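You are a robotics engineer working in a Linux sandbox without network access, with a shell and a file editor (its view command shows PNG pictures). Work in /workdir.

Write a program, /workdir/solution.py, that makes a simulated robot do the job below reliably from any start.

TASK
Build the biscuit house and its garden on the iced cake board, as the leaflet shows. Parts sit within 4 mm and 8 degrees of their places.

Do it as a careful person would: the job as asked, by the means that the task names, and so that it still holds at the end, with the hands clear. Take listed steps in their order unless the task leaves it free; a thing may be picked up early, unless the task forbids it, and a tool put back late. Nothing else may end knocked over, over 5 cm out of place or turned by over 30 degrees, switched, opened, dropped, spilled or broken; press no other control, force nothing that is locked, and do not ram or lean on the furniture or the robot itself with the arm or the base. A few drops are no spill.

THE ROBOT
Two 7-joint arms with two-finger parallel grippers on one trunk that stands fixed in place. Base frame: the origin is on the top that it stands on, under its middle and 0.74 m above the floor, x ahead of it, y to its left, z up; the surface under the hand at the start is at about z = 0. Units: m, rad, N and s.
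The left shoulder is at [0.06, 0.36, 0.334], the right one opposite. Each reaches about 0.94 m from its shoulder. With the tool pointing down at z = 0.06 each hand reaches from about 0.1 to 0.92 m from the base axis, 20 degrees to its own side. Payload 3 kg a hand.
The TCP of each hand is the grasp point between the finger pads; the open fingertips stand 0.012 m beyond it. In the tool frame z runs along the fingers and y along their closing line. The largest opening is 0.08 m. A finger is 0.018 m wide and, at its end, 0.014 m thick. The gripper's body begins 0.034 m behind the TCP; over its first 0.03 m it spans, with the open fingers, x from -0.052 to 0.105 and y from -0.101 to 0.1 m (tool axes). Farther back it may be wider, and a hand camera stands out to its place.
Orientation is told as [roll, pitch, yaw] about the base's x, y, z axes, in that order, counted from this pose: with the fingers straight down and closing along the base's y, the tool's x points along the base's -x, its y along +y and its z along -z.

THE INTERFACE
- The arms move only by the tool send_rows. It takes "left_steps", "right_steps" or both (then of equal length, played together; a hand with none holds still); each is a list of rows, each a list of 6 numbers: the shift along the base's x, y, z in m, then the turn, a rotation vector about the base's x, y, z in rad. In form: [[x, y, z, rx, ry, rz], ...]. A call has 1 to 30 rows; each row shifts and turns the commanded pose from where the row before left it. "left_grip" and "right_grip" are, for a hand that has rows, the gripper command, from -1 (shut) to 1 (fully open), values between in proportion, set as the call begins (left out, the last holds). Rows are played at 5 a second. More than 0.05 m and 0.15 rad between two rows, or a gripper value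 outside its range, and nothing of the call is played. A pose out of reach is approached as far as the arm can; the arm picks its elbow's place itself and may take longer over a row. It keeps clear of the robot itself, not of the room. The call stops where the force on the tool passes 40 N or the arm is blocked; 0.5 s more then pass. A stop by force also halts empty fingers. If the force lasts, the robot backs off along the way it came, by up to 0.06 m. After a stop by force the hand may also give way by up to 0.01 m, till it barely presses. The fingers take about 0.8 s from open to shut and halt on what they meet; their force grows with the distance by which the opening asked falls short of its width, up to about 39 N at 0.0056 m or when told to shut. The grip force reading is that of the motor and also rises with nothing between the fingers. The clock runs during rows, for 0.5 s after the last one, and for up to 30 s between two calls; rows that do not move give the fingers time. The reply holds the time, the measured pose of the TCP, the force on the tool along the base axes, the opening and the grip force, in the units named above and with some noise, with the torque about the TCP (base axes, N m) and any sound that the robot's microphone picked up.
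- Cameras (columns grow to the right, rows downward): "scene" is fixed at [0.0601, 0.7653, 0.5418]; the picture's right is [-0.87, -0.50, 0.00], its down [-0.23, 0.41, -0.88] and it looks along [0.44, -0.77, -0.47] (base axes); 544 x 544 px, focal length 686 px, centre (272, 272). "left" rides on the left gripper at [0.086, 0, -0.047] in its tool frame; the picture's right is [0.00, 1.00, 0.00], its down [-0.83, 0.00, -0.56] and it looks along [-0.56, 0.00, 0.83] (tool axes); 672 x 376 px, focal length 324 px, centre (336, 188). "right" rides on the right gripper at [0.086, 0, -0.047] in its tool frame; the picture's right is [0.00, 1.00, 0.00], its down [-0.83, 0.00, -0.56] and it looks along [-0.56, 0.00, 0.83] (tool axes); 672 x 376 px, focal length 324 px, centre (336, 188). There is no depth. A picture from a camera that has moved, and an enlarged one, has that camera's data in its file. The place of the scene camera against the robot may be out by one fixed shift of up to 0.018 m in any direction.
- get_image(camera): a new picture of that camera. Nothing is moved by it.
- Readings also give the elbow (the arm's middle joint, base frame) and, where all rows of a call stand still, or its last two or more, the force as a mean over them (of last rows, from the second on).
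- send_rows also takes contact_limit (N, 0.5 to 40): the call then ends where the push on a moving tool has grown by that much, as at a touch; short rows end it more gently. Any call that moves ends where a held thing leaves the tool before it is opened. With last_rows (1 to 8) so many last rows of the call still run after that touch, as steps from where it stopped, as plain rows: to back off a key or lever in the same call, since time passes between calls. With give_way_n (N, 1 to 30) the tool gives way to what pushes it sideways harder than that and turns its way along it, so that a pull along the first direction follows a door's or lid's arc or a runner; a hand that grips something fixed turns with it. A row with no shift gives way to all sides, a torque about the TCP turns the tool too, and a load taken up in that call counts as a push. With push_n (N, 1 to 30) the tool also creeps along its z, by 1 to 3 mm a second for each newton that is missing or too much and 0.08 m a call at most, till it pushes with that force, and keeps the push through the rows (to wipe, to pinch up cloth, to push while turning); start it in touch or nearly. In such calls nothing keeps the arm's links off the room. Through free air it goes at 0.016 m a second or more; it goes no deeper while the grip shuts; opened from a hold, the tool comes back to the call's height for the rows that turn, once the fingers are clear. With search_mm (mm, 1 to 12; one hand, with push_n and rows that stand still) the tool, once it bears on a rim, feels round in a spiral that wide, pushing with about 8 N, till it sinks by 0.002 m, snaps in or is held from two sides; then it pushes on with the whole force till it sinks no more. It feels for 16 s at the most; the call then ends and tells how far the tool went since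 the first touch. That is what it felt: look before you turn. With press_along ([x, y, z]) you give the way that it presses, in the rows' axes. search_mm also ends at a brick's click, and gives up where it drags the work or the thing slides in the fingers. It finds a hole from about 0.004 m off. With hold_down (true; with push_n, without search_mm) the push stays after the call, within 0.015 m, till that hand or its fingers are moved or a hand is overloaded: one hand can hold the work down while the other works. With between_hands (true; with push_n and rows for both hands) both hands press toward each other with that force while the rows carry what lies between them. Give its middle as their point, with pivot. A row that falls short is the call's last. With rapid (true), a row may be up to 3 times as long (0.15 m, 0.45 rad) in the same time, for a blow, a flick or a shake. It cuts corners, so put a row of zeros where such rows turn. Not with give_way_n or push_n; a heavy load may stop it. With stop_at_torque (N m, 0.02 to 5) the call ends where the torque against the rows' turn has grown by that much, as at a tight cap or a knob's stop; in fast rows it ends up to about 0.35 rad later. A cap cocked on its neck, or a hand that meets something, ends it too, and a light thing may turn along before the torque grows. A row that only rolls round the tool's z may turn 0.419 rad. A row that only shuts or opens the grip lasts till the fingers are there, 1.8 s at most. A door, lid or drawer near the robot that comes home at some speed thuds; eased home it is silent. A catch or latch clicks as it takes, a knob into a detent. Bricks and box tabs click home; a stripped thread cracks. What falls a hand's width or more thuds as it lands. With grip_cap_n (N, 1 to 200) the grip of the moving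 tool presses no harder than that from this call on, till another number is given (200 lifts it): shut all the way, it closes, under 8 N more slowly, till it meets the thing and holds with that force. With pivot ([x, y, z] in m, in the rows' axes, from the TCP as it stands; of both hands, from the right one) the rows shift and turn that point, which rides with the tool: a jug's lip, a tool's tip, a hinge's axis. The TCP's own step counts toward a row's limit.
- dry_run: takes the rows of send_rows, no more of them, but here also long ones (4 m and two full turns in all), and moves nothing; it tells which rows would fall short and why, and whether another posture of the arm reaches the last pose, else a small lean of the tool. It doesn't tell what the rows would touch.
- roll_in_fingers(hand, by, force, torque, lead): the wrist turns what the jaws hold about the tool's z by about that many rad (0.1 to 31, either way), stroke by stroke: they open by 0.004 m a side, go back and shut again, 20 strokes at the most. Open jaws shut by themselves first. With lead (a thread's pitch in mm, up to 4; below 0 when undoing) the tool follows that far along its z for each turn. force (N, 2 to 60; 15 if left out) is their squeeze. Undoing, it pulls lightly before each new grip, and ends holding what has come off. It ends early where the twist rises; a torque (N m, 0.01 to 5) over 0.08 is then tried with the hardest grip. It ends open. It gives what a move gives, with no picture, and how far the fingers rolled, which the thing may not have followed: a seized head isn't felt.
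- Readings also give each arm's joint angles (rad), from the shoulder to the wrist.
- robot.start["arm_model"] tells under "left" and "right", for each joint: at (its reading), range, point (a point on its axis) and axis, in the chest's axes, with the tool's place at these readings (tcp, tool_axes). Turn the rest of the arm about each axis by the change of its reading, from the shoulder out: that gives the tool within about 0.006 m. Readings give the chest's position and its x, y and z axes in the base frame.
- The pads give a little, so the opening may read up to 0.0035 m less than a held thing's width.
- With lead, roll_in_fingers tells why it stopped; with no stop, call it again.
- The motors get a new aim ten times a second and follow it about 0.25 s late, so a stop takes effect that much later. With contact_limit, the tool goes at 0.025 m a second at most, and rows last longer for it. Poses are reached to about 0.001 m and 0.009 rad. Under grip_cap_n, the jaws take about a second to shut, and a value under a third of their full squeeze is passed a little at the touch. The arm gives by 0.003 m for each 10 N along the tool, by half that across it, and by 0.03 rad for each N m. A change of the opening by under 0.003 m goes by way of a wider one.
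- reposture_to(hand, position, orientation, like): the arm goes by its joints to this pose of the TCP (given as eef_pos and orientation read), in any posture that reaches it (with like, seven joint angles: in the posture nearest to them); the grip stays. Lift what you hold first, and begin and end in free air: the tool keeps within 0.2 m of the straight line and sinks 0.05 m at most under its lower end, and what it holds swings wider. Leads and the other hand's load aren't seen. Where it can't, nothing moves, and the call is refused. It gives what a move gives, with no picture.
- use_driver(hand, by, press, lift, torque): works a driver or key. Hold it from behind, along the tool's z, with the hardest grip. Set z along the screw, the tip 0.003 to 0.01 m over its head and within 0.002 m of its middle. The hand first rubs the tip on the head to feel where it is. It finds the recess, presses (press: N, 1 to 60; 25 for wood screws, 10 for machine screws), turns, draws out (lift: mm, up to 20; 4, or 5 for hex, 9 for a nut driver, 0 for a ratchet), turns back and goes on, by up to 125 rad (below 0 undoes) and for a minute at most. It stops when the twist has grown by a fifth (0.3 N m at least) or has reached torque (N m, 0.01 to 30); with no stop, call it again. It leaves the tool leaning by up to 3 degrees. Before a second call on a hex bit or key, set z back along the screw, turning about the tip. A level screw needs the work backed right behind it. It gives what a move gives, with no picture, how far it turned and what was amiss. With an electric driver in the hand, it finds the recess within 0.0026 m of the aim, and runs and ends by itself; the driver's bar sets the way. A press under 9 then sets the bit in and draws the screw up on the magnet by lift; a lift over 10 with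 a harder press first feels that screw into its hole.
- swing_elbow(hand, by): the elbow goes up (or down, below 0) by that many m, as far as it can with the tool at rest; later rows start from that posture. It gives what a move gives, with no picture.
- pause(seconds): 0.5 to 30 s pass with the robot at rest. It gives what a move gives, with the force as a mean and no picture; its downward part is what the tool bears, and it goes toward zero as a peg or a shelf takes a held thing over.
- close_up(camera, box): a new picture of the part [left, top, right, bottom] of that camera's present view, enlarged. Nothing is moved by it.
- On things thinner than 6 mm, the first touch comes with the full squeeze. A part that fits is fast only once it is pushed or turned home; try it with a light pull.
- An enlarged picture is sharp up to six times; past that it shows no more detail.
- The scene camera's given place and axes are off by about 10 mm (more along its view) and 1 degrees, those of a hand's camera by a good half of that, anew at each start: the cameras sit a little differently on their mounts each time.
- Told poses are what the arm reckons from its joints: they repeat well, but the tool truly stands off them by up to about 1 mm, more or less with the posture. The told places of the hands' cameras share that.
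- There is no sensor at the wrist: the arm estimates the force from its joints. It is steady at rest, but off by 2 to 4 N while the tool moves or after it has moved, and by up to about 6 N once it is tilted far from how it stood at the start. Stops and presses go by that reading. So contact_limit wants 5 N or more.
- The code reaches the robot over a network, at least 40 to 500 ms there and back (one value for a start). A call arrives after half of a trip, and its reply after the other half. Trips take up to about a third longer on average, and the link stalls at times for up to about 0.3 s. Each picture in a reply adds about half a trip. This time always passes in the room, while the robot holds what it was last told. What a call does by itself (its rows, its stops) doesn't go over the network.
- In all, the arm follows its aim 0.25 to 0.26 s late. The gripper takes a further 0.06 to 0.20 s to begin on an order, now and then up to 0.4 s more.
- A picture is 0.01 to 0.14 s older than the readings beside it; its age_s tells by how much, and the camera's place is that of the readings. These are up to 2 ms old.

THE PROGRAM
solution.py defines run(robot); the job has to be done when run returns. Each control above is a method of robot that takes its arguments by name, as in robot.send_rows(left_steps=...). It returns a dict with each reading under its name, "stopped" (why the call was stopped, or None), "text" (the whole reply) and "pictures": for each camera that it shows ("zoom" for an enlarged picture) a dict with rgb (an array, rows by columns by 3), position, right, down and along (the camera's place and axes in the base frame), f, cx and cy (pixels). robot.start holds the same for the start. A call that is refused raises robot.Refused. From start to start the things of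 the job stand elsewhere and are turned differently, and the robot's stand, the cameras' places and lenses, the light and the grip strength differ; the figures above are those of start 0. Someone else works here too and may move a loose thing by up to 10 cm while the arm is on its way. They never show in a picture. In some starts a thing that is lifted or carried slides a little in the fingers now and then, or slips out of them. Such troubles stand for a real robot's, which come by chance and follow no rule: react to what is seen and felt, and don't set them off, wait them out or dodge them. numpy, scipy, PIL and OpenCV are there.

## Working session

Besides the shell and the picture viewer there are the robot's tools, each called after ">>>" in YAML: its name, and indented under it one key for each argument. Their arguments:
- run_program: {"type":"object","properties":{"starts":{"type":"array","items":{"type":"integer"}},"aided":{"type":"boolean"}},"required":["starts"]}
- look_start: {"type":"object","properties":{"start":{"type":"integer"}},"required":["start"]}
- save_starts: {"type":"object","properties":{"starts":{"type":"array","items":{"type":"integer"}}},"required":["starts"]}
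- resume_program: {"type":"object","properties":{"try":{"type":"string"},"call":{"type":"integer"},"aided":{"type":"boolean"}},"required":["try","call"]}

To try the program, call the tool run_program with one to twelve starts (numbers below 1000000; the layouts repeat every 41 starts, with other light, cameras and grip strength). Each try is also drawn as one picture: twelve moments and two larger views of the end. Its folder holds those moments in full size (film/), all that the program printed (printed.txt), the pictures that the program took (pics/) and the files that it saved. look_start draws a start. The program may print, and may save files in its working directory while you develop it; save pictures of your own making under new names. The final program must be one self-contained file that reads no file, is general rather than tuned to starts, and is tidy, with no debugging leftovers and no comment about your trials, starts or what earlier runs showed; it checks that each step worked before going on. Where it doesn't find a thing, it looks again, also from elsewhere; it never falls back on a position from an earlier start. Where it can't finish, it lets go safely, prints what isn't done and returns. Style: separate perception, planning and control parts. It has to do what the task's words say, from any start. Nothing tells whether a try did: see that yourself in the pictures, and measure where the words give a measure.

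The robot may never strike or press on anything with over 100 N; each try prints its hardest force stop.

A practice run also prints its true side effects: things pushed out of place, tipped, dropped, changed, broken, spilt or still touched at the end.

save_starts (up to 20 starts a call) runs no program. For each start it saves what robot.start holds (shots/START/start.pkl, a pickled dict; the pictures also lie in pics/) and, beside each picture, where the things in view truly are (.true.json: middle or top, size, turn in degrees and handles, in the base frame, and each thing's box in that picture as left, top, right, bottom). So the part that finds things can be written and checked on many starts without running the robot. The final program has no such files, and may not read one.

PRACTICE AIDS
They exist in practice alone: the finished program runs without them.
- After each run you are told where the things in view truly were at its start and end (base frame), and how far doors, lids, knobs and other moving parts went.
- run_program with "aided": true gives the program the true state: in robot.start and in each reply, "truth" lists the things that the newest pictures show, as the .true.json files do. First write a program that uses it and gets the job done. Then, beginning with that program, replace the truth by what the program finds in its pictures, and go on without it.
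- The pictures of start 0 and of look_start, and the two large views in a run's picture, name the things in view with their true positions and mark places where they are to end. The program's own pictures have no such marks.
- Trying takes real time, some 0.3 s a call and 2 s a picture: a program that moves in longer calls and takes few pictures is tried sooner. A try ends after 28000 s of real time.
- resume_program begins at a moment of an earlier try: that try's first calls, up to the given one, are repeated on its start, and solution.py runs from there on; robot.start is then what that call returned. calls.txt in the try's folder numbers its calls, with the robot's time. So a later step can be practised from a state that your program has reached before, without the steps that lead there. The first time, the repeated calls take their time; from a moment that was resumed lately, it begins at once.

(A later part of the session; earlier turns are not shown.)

```bash
cd /workdir && wc -l src/* dev/*.py && cat src/00_head.py src/10_kit.py
```

```text
   189 src/00_head.py
   172 src/10_kit.py
   119 src/20_robot.py
   444 src/30_see.py
   258 src/40_plan.py
   103 src/50_body.py
   101 src/60_task.py
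    43 dev/base0.py
    17 dev/evalstock.py
    65 dev/fitboard.py
    43 dev/kin0.py
  1386 dev/lib.py
    52 dev/logger.py
    30 dev/mock.py
    14 dev/mont.py
    15 dev/tri.py
    33 dev/viz.py
  3084 total
"""Builds the biscuit house and its garden on the iced cake board, in the leaflet's order.

The file has five parts: shapes, known sizes (the kit, the room and the robot), perception (where
things are), planning (how to take, carry and set them down) and control (moving and checking).
Poses are 4 x 4 matrices; lengths are in metres unless a name or a comment says mm.
"""
import heapq
import itertools
from dataclasses import dataclass, field
from functools import cached_property, lru_cache

import cv2
import numpy as np
from scipy.ndimage import gaussian_filter1d, maximum_filter1d, minimum_filter1d
from scipy.optimize import least_squares
from scipy.spatial import cKDTree
from scipy.spatial.transform import Rotation

MM = 0.001
DEGREE = np.pi / 180
HANDS = ("left", "right")
OTHER = {"left": "right", "right": "left"}
X, Y, Z = np.eye(3)
RANDOM = np.random.default_rng(0)


class Setback(Exception):
    """A step did not work; the caller looks again and tries anew."""


# ======================================================================================
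# Shapes
# ======================================================================================

GRAIN = 3 * MM  # spacing of the points that stand for a surface


def turn(rotvec):
    return Rotation.from_rotvec(rotvec).as_matrix()


def turn_vector(matrix):
    return Rotation.from_matrix(matrix).as_rotvec()


def pose(place=(0, 0, 0), axes=np.eye(3)):
    result = np.eye(4)
    result[:3, :3], result[:3, 3] = axes, place
    return result


def spot(x, y, z=0, yaw=0):
    """A pose from mm and degrees."""
    return pose(np.array([x, y, z]) * MM, turn(Z * yaw * DEGREE))


def inverse(frame):
    return pose(-frame[:3, :3].T @ frame[:3, 3], frame[:3, :3].T)


def apply(frame, points):
    return points @ frame[:3, :3].T + frame[:3, 3]


def about(point, rotvec):
    """The motion that turns space about a point."""
    axes = turn(rotvec)
    return pose(point - axes @ point, axes)


def shifted(frame, by):
    return pose(by) @ frame


def difference(start, end):
    """The shift and the rotation vector that lead from one pose to another."""
    return np.r_[end[:3, 3] - start[:3, 3], turn_vector(end[:3, :3] @ start[:3, :3].T)]


def length(vectors):
    return np.sqrt(np.einsum("...i,...i", vectors, vectors))


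def unit(vectors):
    return vectors / np.maximum(length(vectors), 1e-12)[..., None]


def angle(first, second):
    return np.arccos(np.clip(unit(first) @ unit(second), -1, 1))


def balls(points, radius):
    """Rows of centre and radius."""
    return np.c_[points, np.broadcast_to(radius, len(points))]


def along_lines(starts, ends, spacing):
    """Evenly spread points on line segments, and the segments' directions at them."""
    counts = np.maximum(1, np.round(length(ends - starts) / spacing)).astype(int)
    line = np.repeat(np.arange(len(counts)), counts)
    share = (np.arange(len(line)) - (np.cumsum(counts) - counts)[line] + 0.5) / counts[line]
    return starts[line] + share[:, None] * (ends - starts)[line], unit(ends - starts)[line]


class Solid:
    """A closed mesh; its faces run anticlockwise as seen from outside."""

    def __init__(self, vertices, faces):
        self.vertices, self.faces = vertices, [np.array(face) for face in faces]
        self.normals = unit(np.array([np.cross(vertices[f], vertices[np.roll(f, -1)]).sum(0) for f in self.faces]))
        self.anchors = vertices[[face[0] for face in faces]]
        owner = {(a, b): k for k, face in enumerate(self.faces) for a, b in zip(face, np.roll(face, -1))}
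        self.edges = np.array([(a, b, k, owner[b, a]) for (a, b), k in owner.items()])
        self.middle = (vertices.max(0) + vertices.min(0)) / 2
        self.half = np.ptp(vertices, axis=0) / 2

    @cached_property
    def skin(self):
        """Points all over the surface."""
        a, b = self.edges[self.edges[:, 0] < self.edges[:, 1], :2].T
        points = [self.vertices, along_lines(self.vertices[a], self.vertices[b], GRAIN)[0]]
        for face, normal in zip(self.faces, self.normals):
            corners = self.vertices[face]
            first = unit(corners[1] - corners[0])
            axes = np.array([first, np.cross(normal, first)])
            flat = ((corners - corners[0]) @ axes.T / GRAIN).astype(np.float32)
            grid = itertools.product(*(np.arange(low, high).tolist() for low, high in zip(flat.min(0), flat.max(0))))
            inner = [point for point in grid if cv2.pointPolygonTest(flat, point, True) > 0.3]
            points.append(corners[0] + np.reshape(inner, (-1, 2)) @ axes * GRAIN)
        return np.vstack(points)

    def outline(self, eye):
        """Points on the silhouette as seen from eye, and the direction out of it at each."""
        facing = ((eye - self.anchors) * self.normals).sum(1) > 0
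        a, b = self.edges[facing[self.edges[:, 2]] & ~facing[self.edges[:, 3]], :2].T
        points, tangents = along_lines(self.vertices[a], self.vertices[b], 2 * MM)
        return points, unit(np.cross(tangents, eye - points))


def prism(outline, thickness):
    """An anticlockwise outline in the x-z plane (mm), drawn out along y."""
    n = len(outline)
    vertices = np.vstack([np.insert(np.array(outline, float), 1, side * thickness / 2, 1) for side in (-1, 1)])
    rim = [[k, k + n, (k + 1) % n + n, (k + 1) % n] for k in range(n)]
    return Solid(vertices * MM, [list(range(n)), list(range(2 * n - 1, n - 1, -1))] + rim)


def plate(right_half, thickness=6):
    """A prism that is the same on both sides of x = 0, from its right half read upwards."""
    return prism(right_half + [(-x, z) for x, z in right_half[::-1] if x], thickness)


def lathe(profile, sides):
    """A profile of (radius, height) pairs in mm, turned about z."""
    angles = np.arange(sides) * 2 * np.pi / sides
    vertices = np.array([(r * np.cos(a), r * np.sin(a), z) for r, z in profile for a in angles])
    index = np.arange(len(vertices)).reshape(-1, sides)
    bands = [[low[k - 1], low[k], high[k], high[k - 1]] for low, high in zip(index, index[1:]) for k in range(sides)]
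    return Solid(vertices * MM, [index[0, ::-1], index[-1]] + bands)


class Boxes:
    """Boxes along the axes of one frame, each given by its x, y and z limits in mm."""

    def __init__(self, limits, frame=np.eye(4)):
        self.limits = np.sort(np.array(limits, float), axis=2) * MM
        self.middle, self.half = self.limits.mean(2), np.ptp(self.limits, axis=2) / 2
        self.frame = frame

    def distance(self, points):
        """From each point to the nearest box, negative inside."""
        local = self.frame[:3, :3].T @ (points.reshape(-1, 3) - self.frame[:3, 3]).T
        out = np.array([np.abs(local[k] - self.middle[:, k, None]) - self.half[:, k, None] for k in range(3)])
        gaps = np.sqrt((np.maximum(out, 0) ** 2).sum(0)) + np.minimum(out.max(0), 0)
        return gaps.min(0).reshape(points.shape[:-1])

    def corners(self):
        signs = np.array(list(itertools.product((-1, 1), repeat=3)))
        return apply(self.frame, (self.middle + self.half * signs[:, None]).reshape(-1, 3))

    def skin(self, spacing=GRAIN):
        """Points all over the boxes' faces."""
        points = []
        for middle, half in zip(self.middle, self.half):
            grid = np.stack(np.meshgrid(*(np.linspace(-1, 1, 2 + int(2 * h / spacing)) for h in half)), -1)
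            points.append(middle + half * grid[np.abs(grid).max(-1) == 1])
        return apply(self.frame, np.vstack(points))


# ======================================================================================
# Known sizes: the kit and the leaflet
# ======================================================================================

HALF_TURNS = (spot(0, 0), spot(0, 0, yaw=180))


@dataclass
class Pinch:
    """Where the pads may meet a part (mm), the line they close along, and how poor a choice it is."""
    point: tuple
    cost: float = 0
    closing: tuple = (0, 1, 0)
    width: float = 6
    shallow: tuple = (0,)  # how far the pads' middles may stay short of the point


@dataclass(eq=False)
class Kind:
    """A sort of part. Its origin is the middle of its foot, x runs along it and z up."""
    name: str
    colour: str
    solid: Solid
    sinks: float  # mm that it goes down between its neighbours
    pinches: list
    twins: tuple = HALF_TURNS  # the motions that leave it looking the same
    rests: tuple = ((0, 0), (90, 0))  # turns about x and y, in degrees, in which it comes to rest
    squeeze: float = 15
    trim: Solid = None  # a white piece on it
    is_plate: bool = True
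    is_round: bool = False

    @cached_property
    def skin(self):
        return np.vstack([solid.skin for solid in (self.solid, self.trim) if solid])

    @cached_property
    def radius(self):
        return length(self.skin - self.solid.middle).max()

    @cached_property
    def probes(self):
        """A few points spread evenly over the coloured surface."""
        skin = self.solid.skin
        chosen, gap = [], length(skin - self.solid.middle) + 1
        for _ in range(64):
            chosen.append(skin[gap.argmax()])
            gap = np.minimum(gap, length(skin - chosen[-1]))
        return np.array(chosen)

    def middle(self, frame):
        return apply(frame, self.solid.middle)

    def like(self, frame, model):
        """The same pose, described so that its axes come nearest to those of model."""
        if self.is_round:
            swing = frame[:3, :3].T @ model[:3, :3]
            return frame @ pose(axes=turn(Z * np.arctan2(swing[1, 0] - swing[0, 1], swing[0, 0] + swing[1, 1])))
        return max((frame @ twin for twin in self.twins), key=lambda same: (same[:3, :3] * model[:3, :3]).sum())

    def offset(self, frame, goal):
        """How far the part's middle is from that in the goal pose, and by what angle it is turned."""
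        return length(self.middle(frame) - self.middle(goal)), length(difference(self.like(frame, goal), goal)[3:])


WALL = Kind("wall", "biscuit",
            plate([(62, 0), (62, 58), (50, 58), (48, 56), (48, 28.5), (40, 28.5), (40, 56), (38, 58)]), 11,
            [Pinch((0, 0, 46)), Pinch((25, 0, 46), 1)])
GABLE = Kind("gable", "biscuit",
             plate([(34, 0), (36, 2), (36, 29.5), (44, 29.5), (44, 2), (46, 0), (54, 0), (54, 40), (66, 56.2),
                    (61.4, 60), (55.7, 53.3), (0, 100)]), 58,
             [Pinch((0, 0, 81)), Pinch((22, 0, 66), 1)])
ROOF = Kind("roof", "chocolate", plate([(67, 0), (67, 70)]), 12,
            [Pinch((0, 0, 58)), Pinch((61, 0, 45), 1, shallow=(0, 3)), Pinch((61, 0, 35), 1, shallow=(0, 3))],
            twins=HALF_TURNS + tuple(twin @ about(35 * MM * Z, np.pi * Y) for twin in HALF_TURNS))
DOOR = Kind("door", "red", plate([(15, 0), (15, 30), (13.9, 35.7), (10.6, 40.6), (5.7, 43.9), (0, 45)]), 11,
            [Pinch((0, 0, 24), 0, (1, 0, 0), 30, (0, 3)), Pinch((0, 0, 33))])
SHORT_TREE = Kind("short tree half", "green",
                  plate([(28, 0), (16.2, 24), (23, 24), (11.3, 48), (6, 48), (4, 46), (4, 23.5)]), 11,
                  [Pinch((0, 0, 28)), Pinch((0, 0, 37), 0.1, shallow=(0, 4))])
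TALL_TREE = Kind("tall tree half", "green",
                 plate([(4, 24.5), (4, 2), (6, 0), (28, 0), (16.2, 24), (23, 24), (11, 48), (16, 48), (0, 75)]), 48,
                 [Pinch((0, 0, 60), shallow=(0, 3, 5))])
FENCE = Kind("fence", "biscuit", plate([(35, 0), (35, 26.4), (28, 34), (21, 26.4), (14, 34), (7, 26.4), (0, 34)]), 11,
             [Pinch((0, 0, 22), shallow=(0, 3, 5)), Pinch((26, 0, 23), 0.7, shallow=(0, 3, 5))])
CHIMNEY = Kind("chimney", "red", plate([(0, 14.2), (17, 0), (17, 38)], 20), 16,
               [Pinch((0, 0, 26), 0, (1, 0, 0), 34), Pinch((0, 0, 26), 0.3, (0, 1, 0), 20)],
               rests=((0, 0), (90, 0), (0, 90), (180, 0)), squeeze=12, trim=plate([(19, 38), (19, 42)], 24),
               is_plate=False)
ORANGE, PURPLE, YELLOW = (
    Kind(colour + " gumdrop", colour, lathe([(9.5, 0), (8.6, 9), (7, 15), (4, 19)], 24), 6,
         [Pinch((0, 0, 10), width=18, shallow=(2, 6))], twins=tuple(spot(0, 0, yaw=yaw) for yaw in range(0, 360, 15)),
         rests=((0, 0), (96, 0), (122, 0), (180, 0)), squeeze=5, is_plate=False, is_round=True)
    for colour in ("orange", "purple", "yellow"))

HOUSE = spot(35, 60)
PITCH = 40 * DEGREE
EAVE = HOUSE @ spot(0, 0, 100) @ pose(axes=turn(X * (np.pi / 2 - PITCH))) @ spot(0, 3, -72.3)
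TREES = ((68, -65), (-5, -115))

# The leaflet's steps: which kind goes where, from the middle of the board's top.
LEAFLET = [
    [(WALL, HOUSE @ spot(0, y)) for y in (-40, 40)],
    [(GABLE, HOUSE @ spot(x, 0, yaw=90)) for x in (44, -44)],
    [(DOOR, HOUSE @ spot(-64, 0, yaw=90))],
    [(ROOF, HOUSE @ twin @ inverse(HOUSE) @ EAVE) for twin in HALF_TURNS],
    [(CHIMNEY, HOUSE @ spot(0, 0, 93.6, 90))],
    [(SHORT_TREE, spot(x, y, yaw=90)) for x, y in TREES],
    [(TALL_TREE, spot(x, y)) for x, y in TREES],
    [(FENCE, spot(-98, y, yaw=90)) for y in (115, 5)],
    [(ORANGE, spot(-85, -130)), (PURPLE, spot(-85, -78)), (YELLOW, spot(-35, -40))],
]
PLACES = [place for step in LEAFLET for place in step]
RAILS = {WALL: [(-32, 32)], DOOR: [(-11, 11)], FENCE: [(-31, 31)], SHORT_TREE: [(-26, -9), (9, 26)]}


def piped_icing():
    """Points on the rails, end stops and rings that are piped on the board."""
    stop = lathe([(5, 0), (4.6, 6), (2, 11)], 10).skin
    ring = lathe([(16, 2), (15, 4), (13.5, 4.6), (12, 4), (11, 2)], 32).vertices
    bead = [(8.7 + 5 * np.cos(a), 5 + 5 * np.sin(a)) for a in np.arange(12) * np.pi / 6]
    points = []
    for kind, frame in PLACES:
        if kind.is_round:
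            points.append(apply(frame, ring))
        for side in (-1, 1) if kind in RAILS else ():
            points.append(apply(frame, stop + side * (kind.solid.half[0] + 6 * MM) * X))
            rail = [(x, side * y, z) for low, high in RAILS[kind]
                    for x in np.linspace(low, high, (high - low) // 3 + 1) for y, z in bead]
            points.append(apply(frame, np.array(rail) * MM))
    return np.vstack(points)


class Marks:
    """The brown strips on the board that show where the biscuits stand."""
    middle = np.zeros(3)

    def __init__(self):
        corners = np.array([(-1, -1, 0), (1, -1, 0), (1, 1, 0), (-1, 1, 0)])
        feet = [(frame, np.abs(kind.solid.vertices[kind.solid.vertices[:, 2] == 0]).max(0))
                for kind, frame in PLACES if kind.is_plate and kind is not ROOF]
        self.strips = np.array([apply(frame, corners * half) for frame, half in feet])
        points, tangents = along_lines(self.strips.reshape(-1, 3), np.roll(self.strips, -1, 1).reshape(-1, 3), GRAIN)
        beside = points + 2 * MM * np.cross(tangents, Z)
        crossed = np.any([(np.abs(apply(inverse(frame), beside)) < half + MM).all(1) for frame, half in feet], 0)
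        self.points, self.tangents = points[~crossed], tangents[~crossed]
        self.vertices = self.strips.reshape(-1, 3)

    def outline(self, eye):
        return self.points, unit(np.cross(self.tangents, eye - self.points))


MARKS = Marks()
ICING = piped_icing()
BOARD_HEIGHT = 22 * MM

# The board, the tray and the table under it, and the zones round them to keep out of (mm, as in LEAFLET).
SUPPORTS = [((-120, 120), (-160, 160), (-30, 0)),
            ((-145, 140), (-400, 410), (-30, -12)),
            ((-1000, 1000), (-1500, 1500), (-500, -22))]
FURNITURE = [((-1000, 1000), (-900, -655), (-30, 1500)),  # wall
             ((330, 900), (-700, -25), (-30, 305)),  # cabinet
             ((370, 900), (-700, -25), (300, 600)),  # what stands on it
             ((12, 335), (-700, -435), (330, 510)),  # shelf and what lies on it
             ((45, 80), (-700, -470), (220, 340)),  # its brackets
             ((265, 305), (-700, -470), (220, 340)),
             ((135, 310), (415, 600), (-30, 45))]  # towel
LEAFLET_STAND = spot(168, 190, -22) @ pose(axes=turn(Y * 27 * DEGREE))
LEAFLET_ZONE = [((0, 60), (-218, 218), (0, 305))]
WORK_AREA = [((-330, 330), (-640, 520), (-25, 150))]
```

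```bash
cd /workdir && cat src/20_robot.py src/50_body.py src/60_task.py
```

```text
# ======================================================================================
# Known sizes: the robot
# ======================================================================================

TOOL_DOWN = np.diag([-1.0, 1.0, -1.0])
CAMERA = pose((0.086, 0, -0.047), turn(-34.2 * DEGREE * Y) @ turn(np.pi / 2 * Z))
PAD = 3 * MM * Z  # the middle of the pads, from the TCP
WIDEST = 0.08
EASY_POSTURE = np.array([0.3, 0, 0, 2.2, 0, 1.1, -0.4])
TRUNK = Boxes([((-250, 0), (-80, 80), (-100, 1500)), ((-250, 60), (-110, 110), (-100, 80))])
PARKED = np.array([0.1, -1.05, 0, 2.72, 0, 1.45, 0.1])

# The hand behind its fingers, with a little to spare: body, flange, wrist, plug, camera, camera stalk.
PALM = [((-21, 21), (-105, 105), (-110, -32)), ((-35, 35), (-35, 35), (-110, -87)),
        ((-48, 48), (-92, 92), (-155, -105)), ((-55, -20), (-18, 18), (-83, -42)),
        ((73, 114), (-18, 18), (-87, -47)), ((20, 55), (-9, 9), (-102, -77)), ((55, 85), (-9, 9), (-93, -67))]
PALM_SKIN = Boxes(PALM[:3]).skin(25 * MM)
PALM_BALLS = np.array([(0, y, z, 28) for y in (-84, -56, -28, 0, 28, 56, 84) for z in (-54, -88)]
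                      + [(0, y, -130, 48) for y in (-45, 0, 45)]
                      + [(-38, 0, -62, 26), (93, 0, -67, 24), (60, 0, -83, 16), (35, 0, -92, 16)]) * MM


def fingers(opening):
    """The limits of the boxes that make up both fingers; the first four are the pads."""
    steps = [(9, (0, 14.5), (-6, 10)), (7, (0, 14.5), (10, 12)), (9.3, (6, 17.5), (-10, -6)),
             (9.8, (6, 21), (-15, -10)), (10.5, (6, 26.5), (-35, -15))]
    return [((-x, x), side * (np.array(ys) + opening / 2 / MM), zs) for x, ys, zs in steps for side in (-1, 1)]


def finger_balls(opening):
    return np.array([(0, side * (opening / 2 / MM + y), z, 15) for side in (-1, 1) for y, z in ((7, 2), (16, -20))]) * MM


class Arm:
    """The kinematics and the rough bulk of one arm. Postures are rows of seven joint angles."""

    def __init__(self, start, hand):
        model = start["arm_model"][hand]
        chest = pose(start["chest position"], turn(turn_vector(np.transpose(start["chest axes"]))))
        self.hand, self.zero, self.range = hand, np.array(model["at"]), np.array(model["range"]).T
        self.points = apply(chest, np.array(model["point"]))
        self.axes = unit(np.array(model["axis"])) @ chest[:3, :3].T
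        self.tool_at_zero = chest @ pose(model["tcp"], turn(turn_vector(np.transpose(model["tool_axes"]))))
        self.cross = np.array([np.cross(np.eye(3), axis) for axis in self.axes])
        self.links, self.bulk = self._bulk()

    def _bulk(self):
        """Balls that fill the links, and for each the last joint that moves it."""
        shoulder, _, upper, elbow, wrist = self.points[:5]
        forearm = self.axes[4] * np.sign(self.axes[4] @ (wrist - elbow))
        bulge = self.axes[5] * (-1 if self.hand == "left" else 1)
        rows = [(0, shoulder - drop * Z, r) for drop, r in ((0.3, 0.095), (0.23, 0.08), (0.16, 0.075), (0.09, 0.075))]
        rows += [(1, shoulder + side * 0.065 * self.axes[1], 0.072) for side in (-1, 0, 1)]
        rows += [(1, shoulder + share * (upper - shoulder), 0.07) for share in (0.3, 0.5, 0.7, 0.9)]
        rows += [(2, elbow + side * 0.055 * self.axes[3], 0.066) for side in (-1, 1)]
        rows += [(4, wrist - back * forearm + out * bulge, r) for back, out, r in (
            (0.31, 0, 0.066), (0.24, 0, 0.064), (0.18, 0.04, 0.055), (0.12, 0.07, 0.05), (0.06, 0.08, 0.05),
            (0, 0.07, 0.062), (0, 0, 0.058))]
        rows += [(5, apply(self.tool_at_zero, -back * Z), 0.056) for back in (0.245, 0.19)]
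        return np.array([row[0] for row in rows]), np.array([(*row[1], row[2]) for row in rows])

    def motions(self, postures):
        """For each posture and joint, how the link behind that joint has moved from the model's posture."""
        change = (np.atleast_2d(postures) - self.zero)[..., None, None]
        result = np.zeros(change.shape[:2] + (4, 4))
        result[..., :3, :3] = np.eye(3) + np.sin(change) * self.cross + (1 - np.cos(change)) * (self.cross @ self.cross)
        result[..., :3, 3] = self.points - (result[..., :3, :3] @ self.points[..., None])[..., 0]
        result[..., 3, 3] = 1
        for joint in range(1, 7):
            result[:, joint] = result[:, joint - 1] @ result[:, joint]
        return result

    def tool(self, posture):
        return self.motions(posture)[0, 6] @ self.tool_at_zero

    def balls(self, postures, on_tool):
        """The balls of the links, and then those that ride on the tool, in each posture."""
        bulk = np.vstack([self.bulk, balls(apply(self.tool_at_zero, on_tool[:, :3]), on_tool[:, 3])])
        moved = self.motions(postures)[:, np.r_[self.links, np.full(len(on_tool), 6)]]
        result = (moved @ balls(bulk[:, :3], 1)[..., None])[..., 0]
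        result[..., 3] = bulk[:, 3]
        return result

    def approach(self, postures, target, rounds=8, ease=0.0, margin=0.06):
        """Bend each posture as little as can be till its tool is at target; also tells which got there."""
        for count in range(rounds + 1):
            moved = self.motions(postures)
            tools = moved[:, 6] @ self.tool_at_zero
            miss = np.c_[target[:3, 3] - tools[:, :3, 3],
                         0.3 * turn_vector(target[:3, :3] @ tools[:, :3, :3].transpose(0, 2, 1))]
            if count == rounds:
                return postures, length(miss) < MM
            axes = (moved[..., :3, :3] @ self.axes[..., None])[..., 0]
            points = (moved[..., :3, :3] @ self.points[..., None])[..., 0] + moved[..., :3, 3]
            rates = np.concatenate([np.cross(axes, tools[:, None, :3, 3] - points), 0.3 * axes], 2)
            pull = -ease * self._strain(postures)[1] * (count < rounds - 4)
            miss -= (pull[:, None] @ rates)[:, 0]
            damped = rates.transpose(0, 2, 1) @ rates + 1e-4 * np.eye(6)
            step = pull + (rates @ np.linalg.solve(damped, miss[..., None]))[..., 0]
            step /= np.maximum(1, np.abs(step).max(1, keepdims=True) / (0.5 if ease else 0.15))
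            postures = np.clip(postures + step, self.range[0] + margin, self.range[1] - margin)

    def _strain(self, postures):
        """How awkward each posture is, and the gradient of that."""
        weights = np.array([0.1, 0.1, 0.3, 0.1, 0.2, 0.1, 0.03])
        over = postures - np.clip(postures, self.range[0] + 0.35, self.range[1] - 0.35)
        off = postures - EASY_POSTURE
        return (weights * off ** 2 + 4 * over ** 2).sum(-1), 2 * weights * off + 8 * over

    def strain(self, postures):
        return self._strain(postures)[0]

    def postures(self, target):
        """Postures that put the tool at target, the easiest first."""
        seeds = EASY_POSTURE + RANDOM.normal(size=(24, 7)) * [0.8, 0.5, 0.8, 0.3, 0.9, 0.6, 1.6]
        found, good = self.approach(np.clip(seeds, *self.range), target, 26, ease=0.2, margin=0.14)
        return found[good][np.argsort(self.strain(found[good]))]


# ======================================================================================
# Control: moving and taking pictures
# ======================================================================================

TOUCH = 6  # N by which the push may grow before a guarded move ends
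BRISK, GENTLE, CREEP = 0.1, 0.025, 0.009  # m/s


class Body:
    """The robot's controls and latest readings, and the parts in its hands."""

    def __init__(self, robot):
        self.robot, self.readings = robot, dict(robot.start)
        self.arms = {hand: Arm(robot.start, hand) for hand in HANDS}
        self.lenses = {hand: Lens() for hand in HANDS}
        self.whole_pictures = {}
        self.held = {}  # hand: (part, its pose in the tool's frame)

    def _call(self, control, **arguments):
        try:
            reply = getattr(self.robot, control)(**arguments)
        except self.robot.Refused as refusal:
            raise Setback(f"{control} was refused: {refusal}") from None
        self.readings.update(reply)
        for hand, (part, seat) in self.held.items():
            part.pose = self.tool(hand) @ seat
        return reply

    def tool(self, hand):
        axes = Rotation.from_euler("xyz", self.readings[hand + "_orientation"]).as_matrix() @ TOOL_DOWN
        return pose(self.readings[hand + "_eef_pos"], axes)

    def posture(self, hand):
        return np.array(self.readings[hand + "_joint angles"])

    def opening(self, hand):
        return self.readings[hand + "_gripper_width"]

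    def load(self, hand):
        return self.held[hand][0] if hand in self.held else None

    def on_tool(self, hand):
        """Balls round the hand and what it holds."""
        result = [PALM_BALLS, finger_balls(self.opening(hand))]
        if hand in self.held:
            part, seat = self.held[hand]
            result.append(balls(apply(seat, part.kind.probes), 8 * MM))
        return np.vstack(result)

    def _rows(self, hand, rows, **options):
        """Play rows; tells whether they ran without a stop."""
        for first in range(0, len(rows), 30):
            if self._call("send_rows", **{hand + "_steps": rows[first:first + 30].tolist()}, **options)["stopped"]:
                return False
        return True

    def is_at(self, hand, target, within):
        miss = difference(self.tool(hand), target)
        return length(miss[:3]) < within and length(miss[3:]) < 0.03

    def glide(self, hand, target, speed=BRISK, touch=None):
        """Move the tool straight to a pose; tells whether it got there."""
        way = difference(self.tool(hand), target)
        count = int(max(length(way[:3]) / (speed / 5), length(way[3:]) / 0.06)) + 1
        self._rows(hand, np.tile(way / count, (count, 1)), **({"contact_limit": touch} if touch else {}))
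        return self.is_at(hand, target, 2 * MM)

    def swing(self, hand, posture):
        """Go to a posture by the joints, in stretches short enough that they turn evenly."""
        start = self.posture(hand)
        for stop in np.linspace(start, posture, 2 + int(np.abs(posture - start)[:6].max() / 1.1))[1:]:
            tool = self.arms[hand].tool(stop)
            orientation = Rotation.from_matrix(tool[:3, :3] @ TOOL_DOWN).as_euler("xyz")
            reply = self._call("reposture_to", hand=hand, position=tool[:3, 3].tolist(),
                               orientation=orientation.tolist(), like=stop.tolist())
            if not self.is_at(hand, tool, 5 * MM):
                raise Setback(f"the {hand} arm did not arrive: {reply['stopped']}")

    def set_fingers(self, hand, opening, squeeze=15):
        grip = {hand + "_grip": float(2 * opening / WIDEST - 1)}
        self._rows(hand, np.zeros((9 if opening == 0 else 4, 6)), grip_cap_n=squeeze, **grip)

    def view(self, hand, focus=None):
        """A picture of a hand's camera, enlarged to the focus points if there are any."""
        if focus is None or hand not in self.whole_pictures:
            picture = self.whole_pictures[hand] = self._call("get_image", camera=hand)["pictures"][hand]
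        else:
            whole = self.whole_pictures[hand]
            size = np.array(np.shape(whole["rgb"])[1::-1])
            local = apply(inverse(self.tool(hand) @ CAMERA @ self.lenses[hand].mount), focus)
            scale = whole["f"] / np.maximum(local[:, 2:], 0.02)
            low, high = ((local[:, :2] + rim) * scale + (whole["cx"], whole["cy"]) for rim in (-0.025, 0.025))
            low, high = np.clip(low.min(0), 0, size), np.clip(high.max(0), 0, size)
            span = size * max(((high - low) / size).max(), 0.22)
            corner = np.clip((low + high - span) / 2, 0, size - span)
            picture = self._call("close_up", camera=hand, box=np.r_[corner, corner + span].tolist())["pictures"]["zoom"]
        other = OTHER[hand]
        blockers = [self.arms[other].balls(self.posture(other), PALM_BALLS)[0],
                    self.arms[hand].balls(self.posture(hand), PALM_BALLS[:0])[0, self.arms[hand].links < 2]]
        blockers += [balls(Boxes(fingers(self.opening(side)), self.tool(side)).skin(), 0.7 * GRAIN) for side in HANDS]
        return View(picture, self.lenses[hand], np.vstack(blockers))


# ======================================================================================
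# Control: the job
# ======================================================================================

TRIES = 10
CLOSE_ENOUGH = (3 * MM, 5 * DEGREE)

# Views as (bearing, dip) in degrees: of the board for the left camera (the right one mirrors them),
# and of points round the board (mm) that together take in the whole work area.
BOARD_VIEWS = [(0, 85), (-90, 55), (-45, 70), (30, 55)]
SURVEY = [((0, 290), [(-90, 70), (0, 55), (-45, 55), (60, 70)]),
          ((-190, 40), [(-150, 70), (-90, 70)]),
          ((-190, -170), [(-120, 55), (90, 70), (180, 70)]),
          ((40, -320), [(-90, 70), (0, 55), (-45, 55), (60, 70)])]


def heading(bearing, dip):
    return turn(Z * bearing * DEGREE) @ turn(Y * dip * DEGREE) @ X


class Builder:
    """Does the job step by step, and checks each step by sight and by touch."""

    def __init__(self, robot):
        self.body = Body(robot)
        self.world = None

    # ---- Getting about ----------------------------------------------------------------

    def space(self, hand, without=None, other_parked=False):
        body, other = self.body, OTHER[hand]
        posture = PARKED if other_parked and other not in body.held else body.posture(other)
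        return Space(self.world, body.arms[hand], body.arms[other].balls(posture, body.on_tool(other))[0],
                     without or body.load(hand))

    def travel(self, hand, posture):
        """Bring an arm to a posture by a free route."""
        if np.abs(self.body.posture(hand) - posture).max() < 0.02:
            return
        route = self.space(hand).route(self.body.posture(hand), posture, self.body.on_tool(hand))
        if route is None:
            raise Setback(f"there is no free route for the {hand} arm")
        for stop in route[1:]:
            self.body.swing(hand, stop)

    def park(self, hand):
        if hand not in self.body.held and np.abs(self.body.posture(hand) - PARKED).max() > 0.15:
            self.travel(hand, PARKED)

    def look(self, points, direction, distance=0.3, hands=HANDS, focus=None):
        """A view of points from a free hand, as nearly along a direction as can be."""
        def option(hand):
            yield 0.3 * (np.abs(self.body.posture(hand) - PARKED).max() < 0.15)
            return (yield from self.space(hand, other_parked=True).viewpoint(
                self.body.posture(hand), points, lambda along: 4 * angle(along, direction) ** 2, distance))

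        choice = choose(option(hand) for hand in hands if hand not in self.body.held)
        if choice is None:
            raise Setback("there is no place to look from")
        hand, posture = choice
        self.park(OTHER[hand])
        self.travel(hand, posture)
        return self.body.view(hand, focus)

    # ---- Finding things ---------------------------------------------------------------

    def find_board(self):
        """Look down from high over the table till the board is seen, then learn it and the cameras exactly."""
        body = self.body
        for x, y in ((0.38, 0.03), (0.36, -0.1), (0.4, 0.2), (0.5, 0.05)):
            body.glide("left", pose((x, y, 0.36), turn(0.5 * Y) @ TOOL_DOWN))
            fit = see_board(body.view("left"), np.arange(0, 360, 4) * DEGREE)
            yaw = np.arctan2(fit.pose[1, 0], fit.pose[0, 0])
            fit = see_board(body.view("left", apply(fit.pose, MARKS.vertices)), [yaw])
            if fit.good and fit.count > 120:
                break
        else:
            raise Setback("the cake board is not to be seen")
        self.world = World(levelled(fit.pose))
        marks, sightings = apply(self.world.board, MARKS.vertices), []
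        for hand, side in zip(HANDS, (1, -1)):
            for bearing, dip in BOARD_VIEWS:
                view = self.look(marks, heading(side * bearing, dip), 0.26, [hand], marks)
                fit = see_board(view, [yaw])
                if fit.good:
                    sightings.append((view, fit.pose))
            if sum(view.lens is body.lenses[hand] for view, _ in sightings) < 2:
                raise Setback(f"the {hand} camera does not make out the board")
        self.world = World(calibrate(sightings))
        return [view for view, _ in sightings]

    def survey(self):
        """Views of the whole work area."""
        return [self.look(apply(self.world.board, np.array([(x, y, 0)]) * MM), heading(*way))
                for (x, y), ways in SURVEY for way in ways]


def run(robot):
    builder = Builder(robot)
    builder.find_board()
    builder.survey()
```

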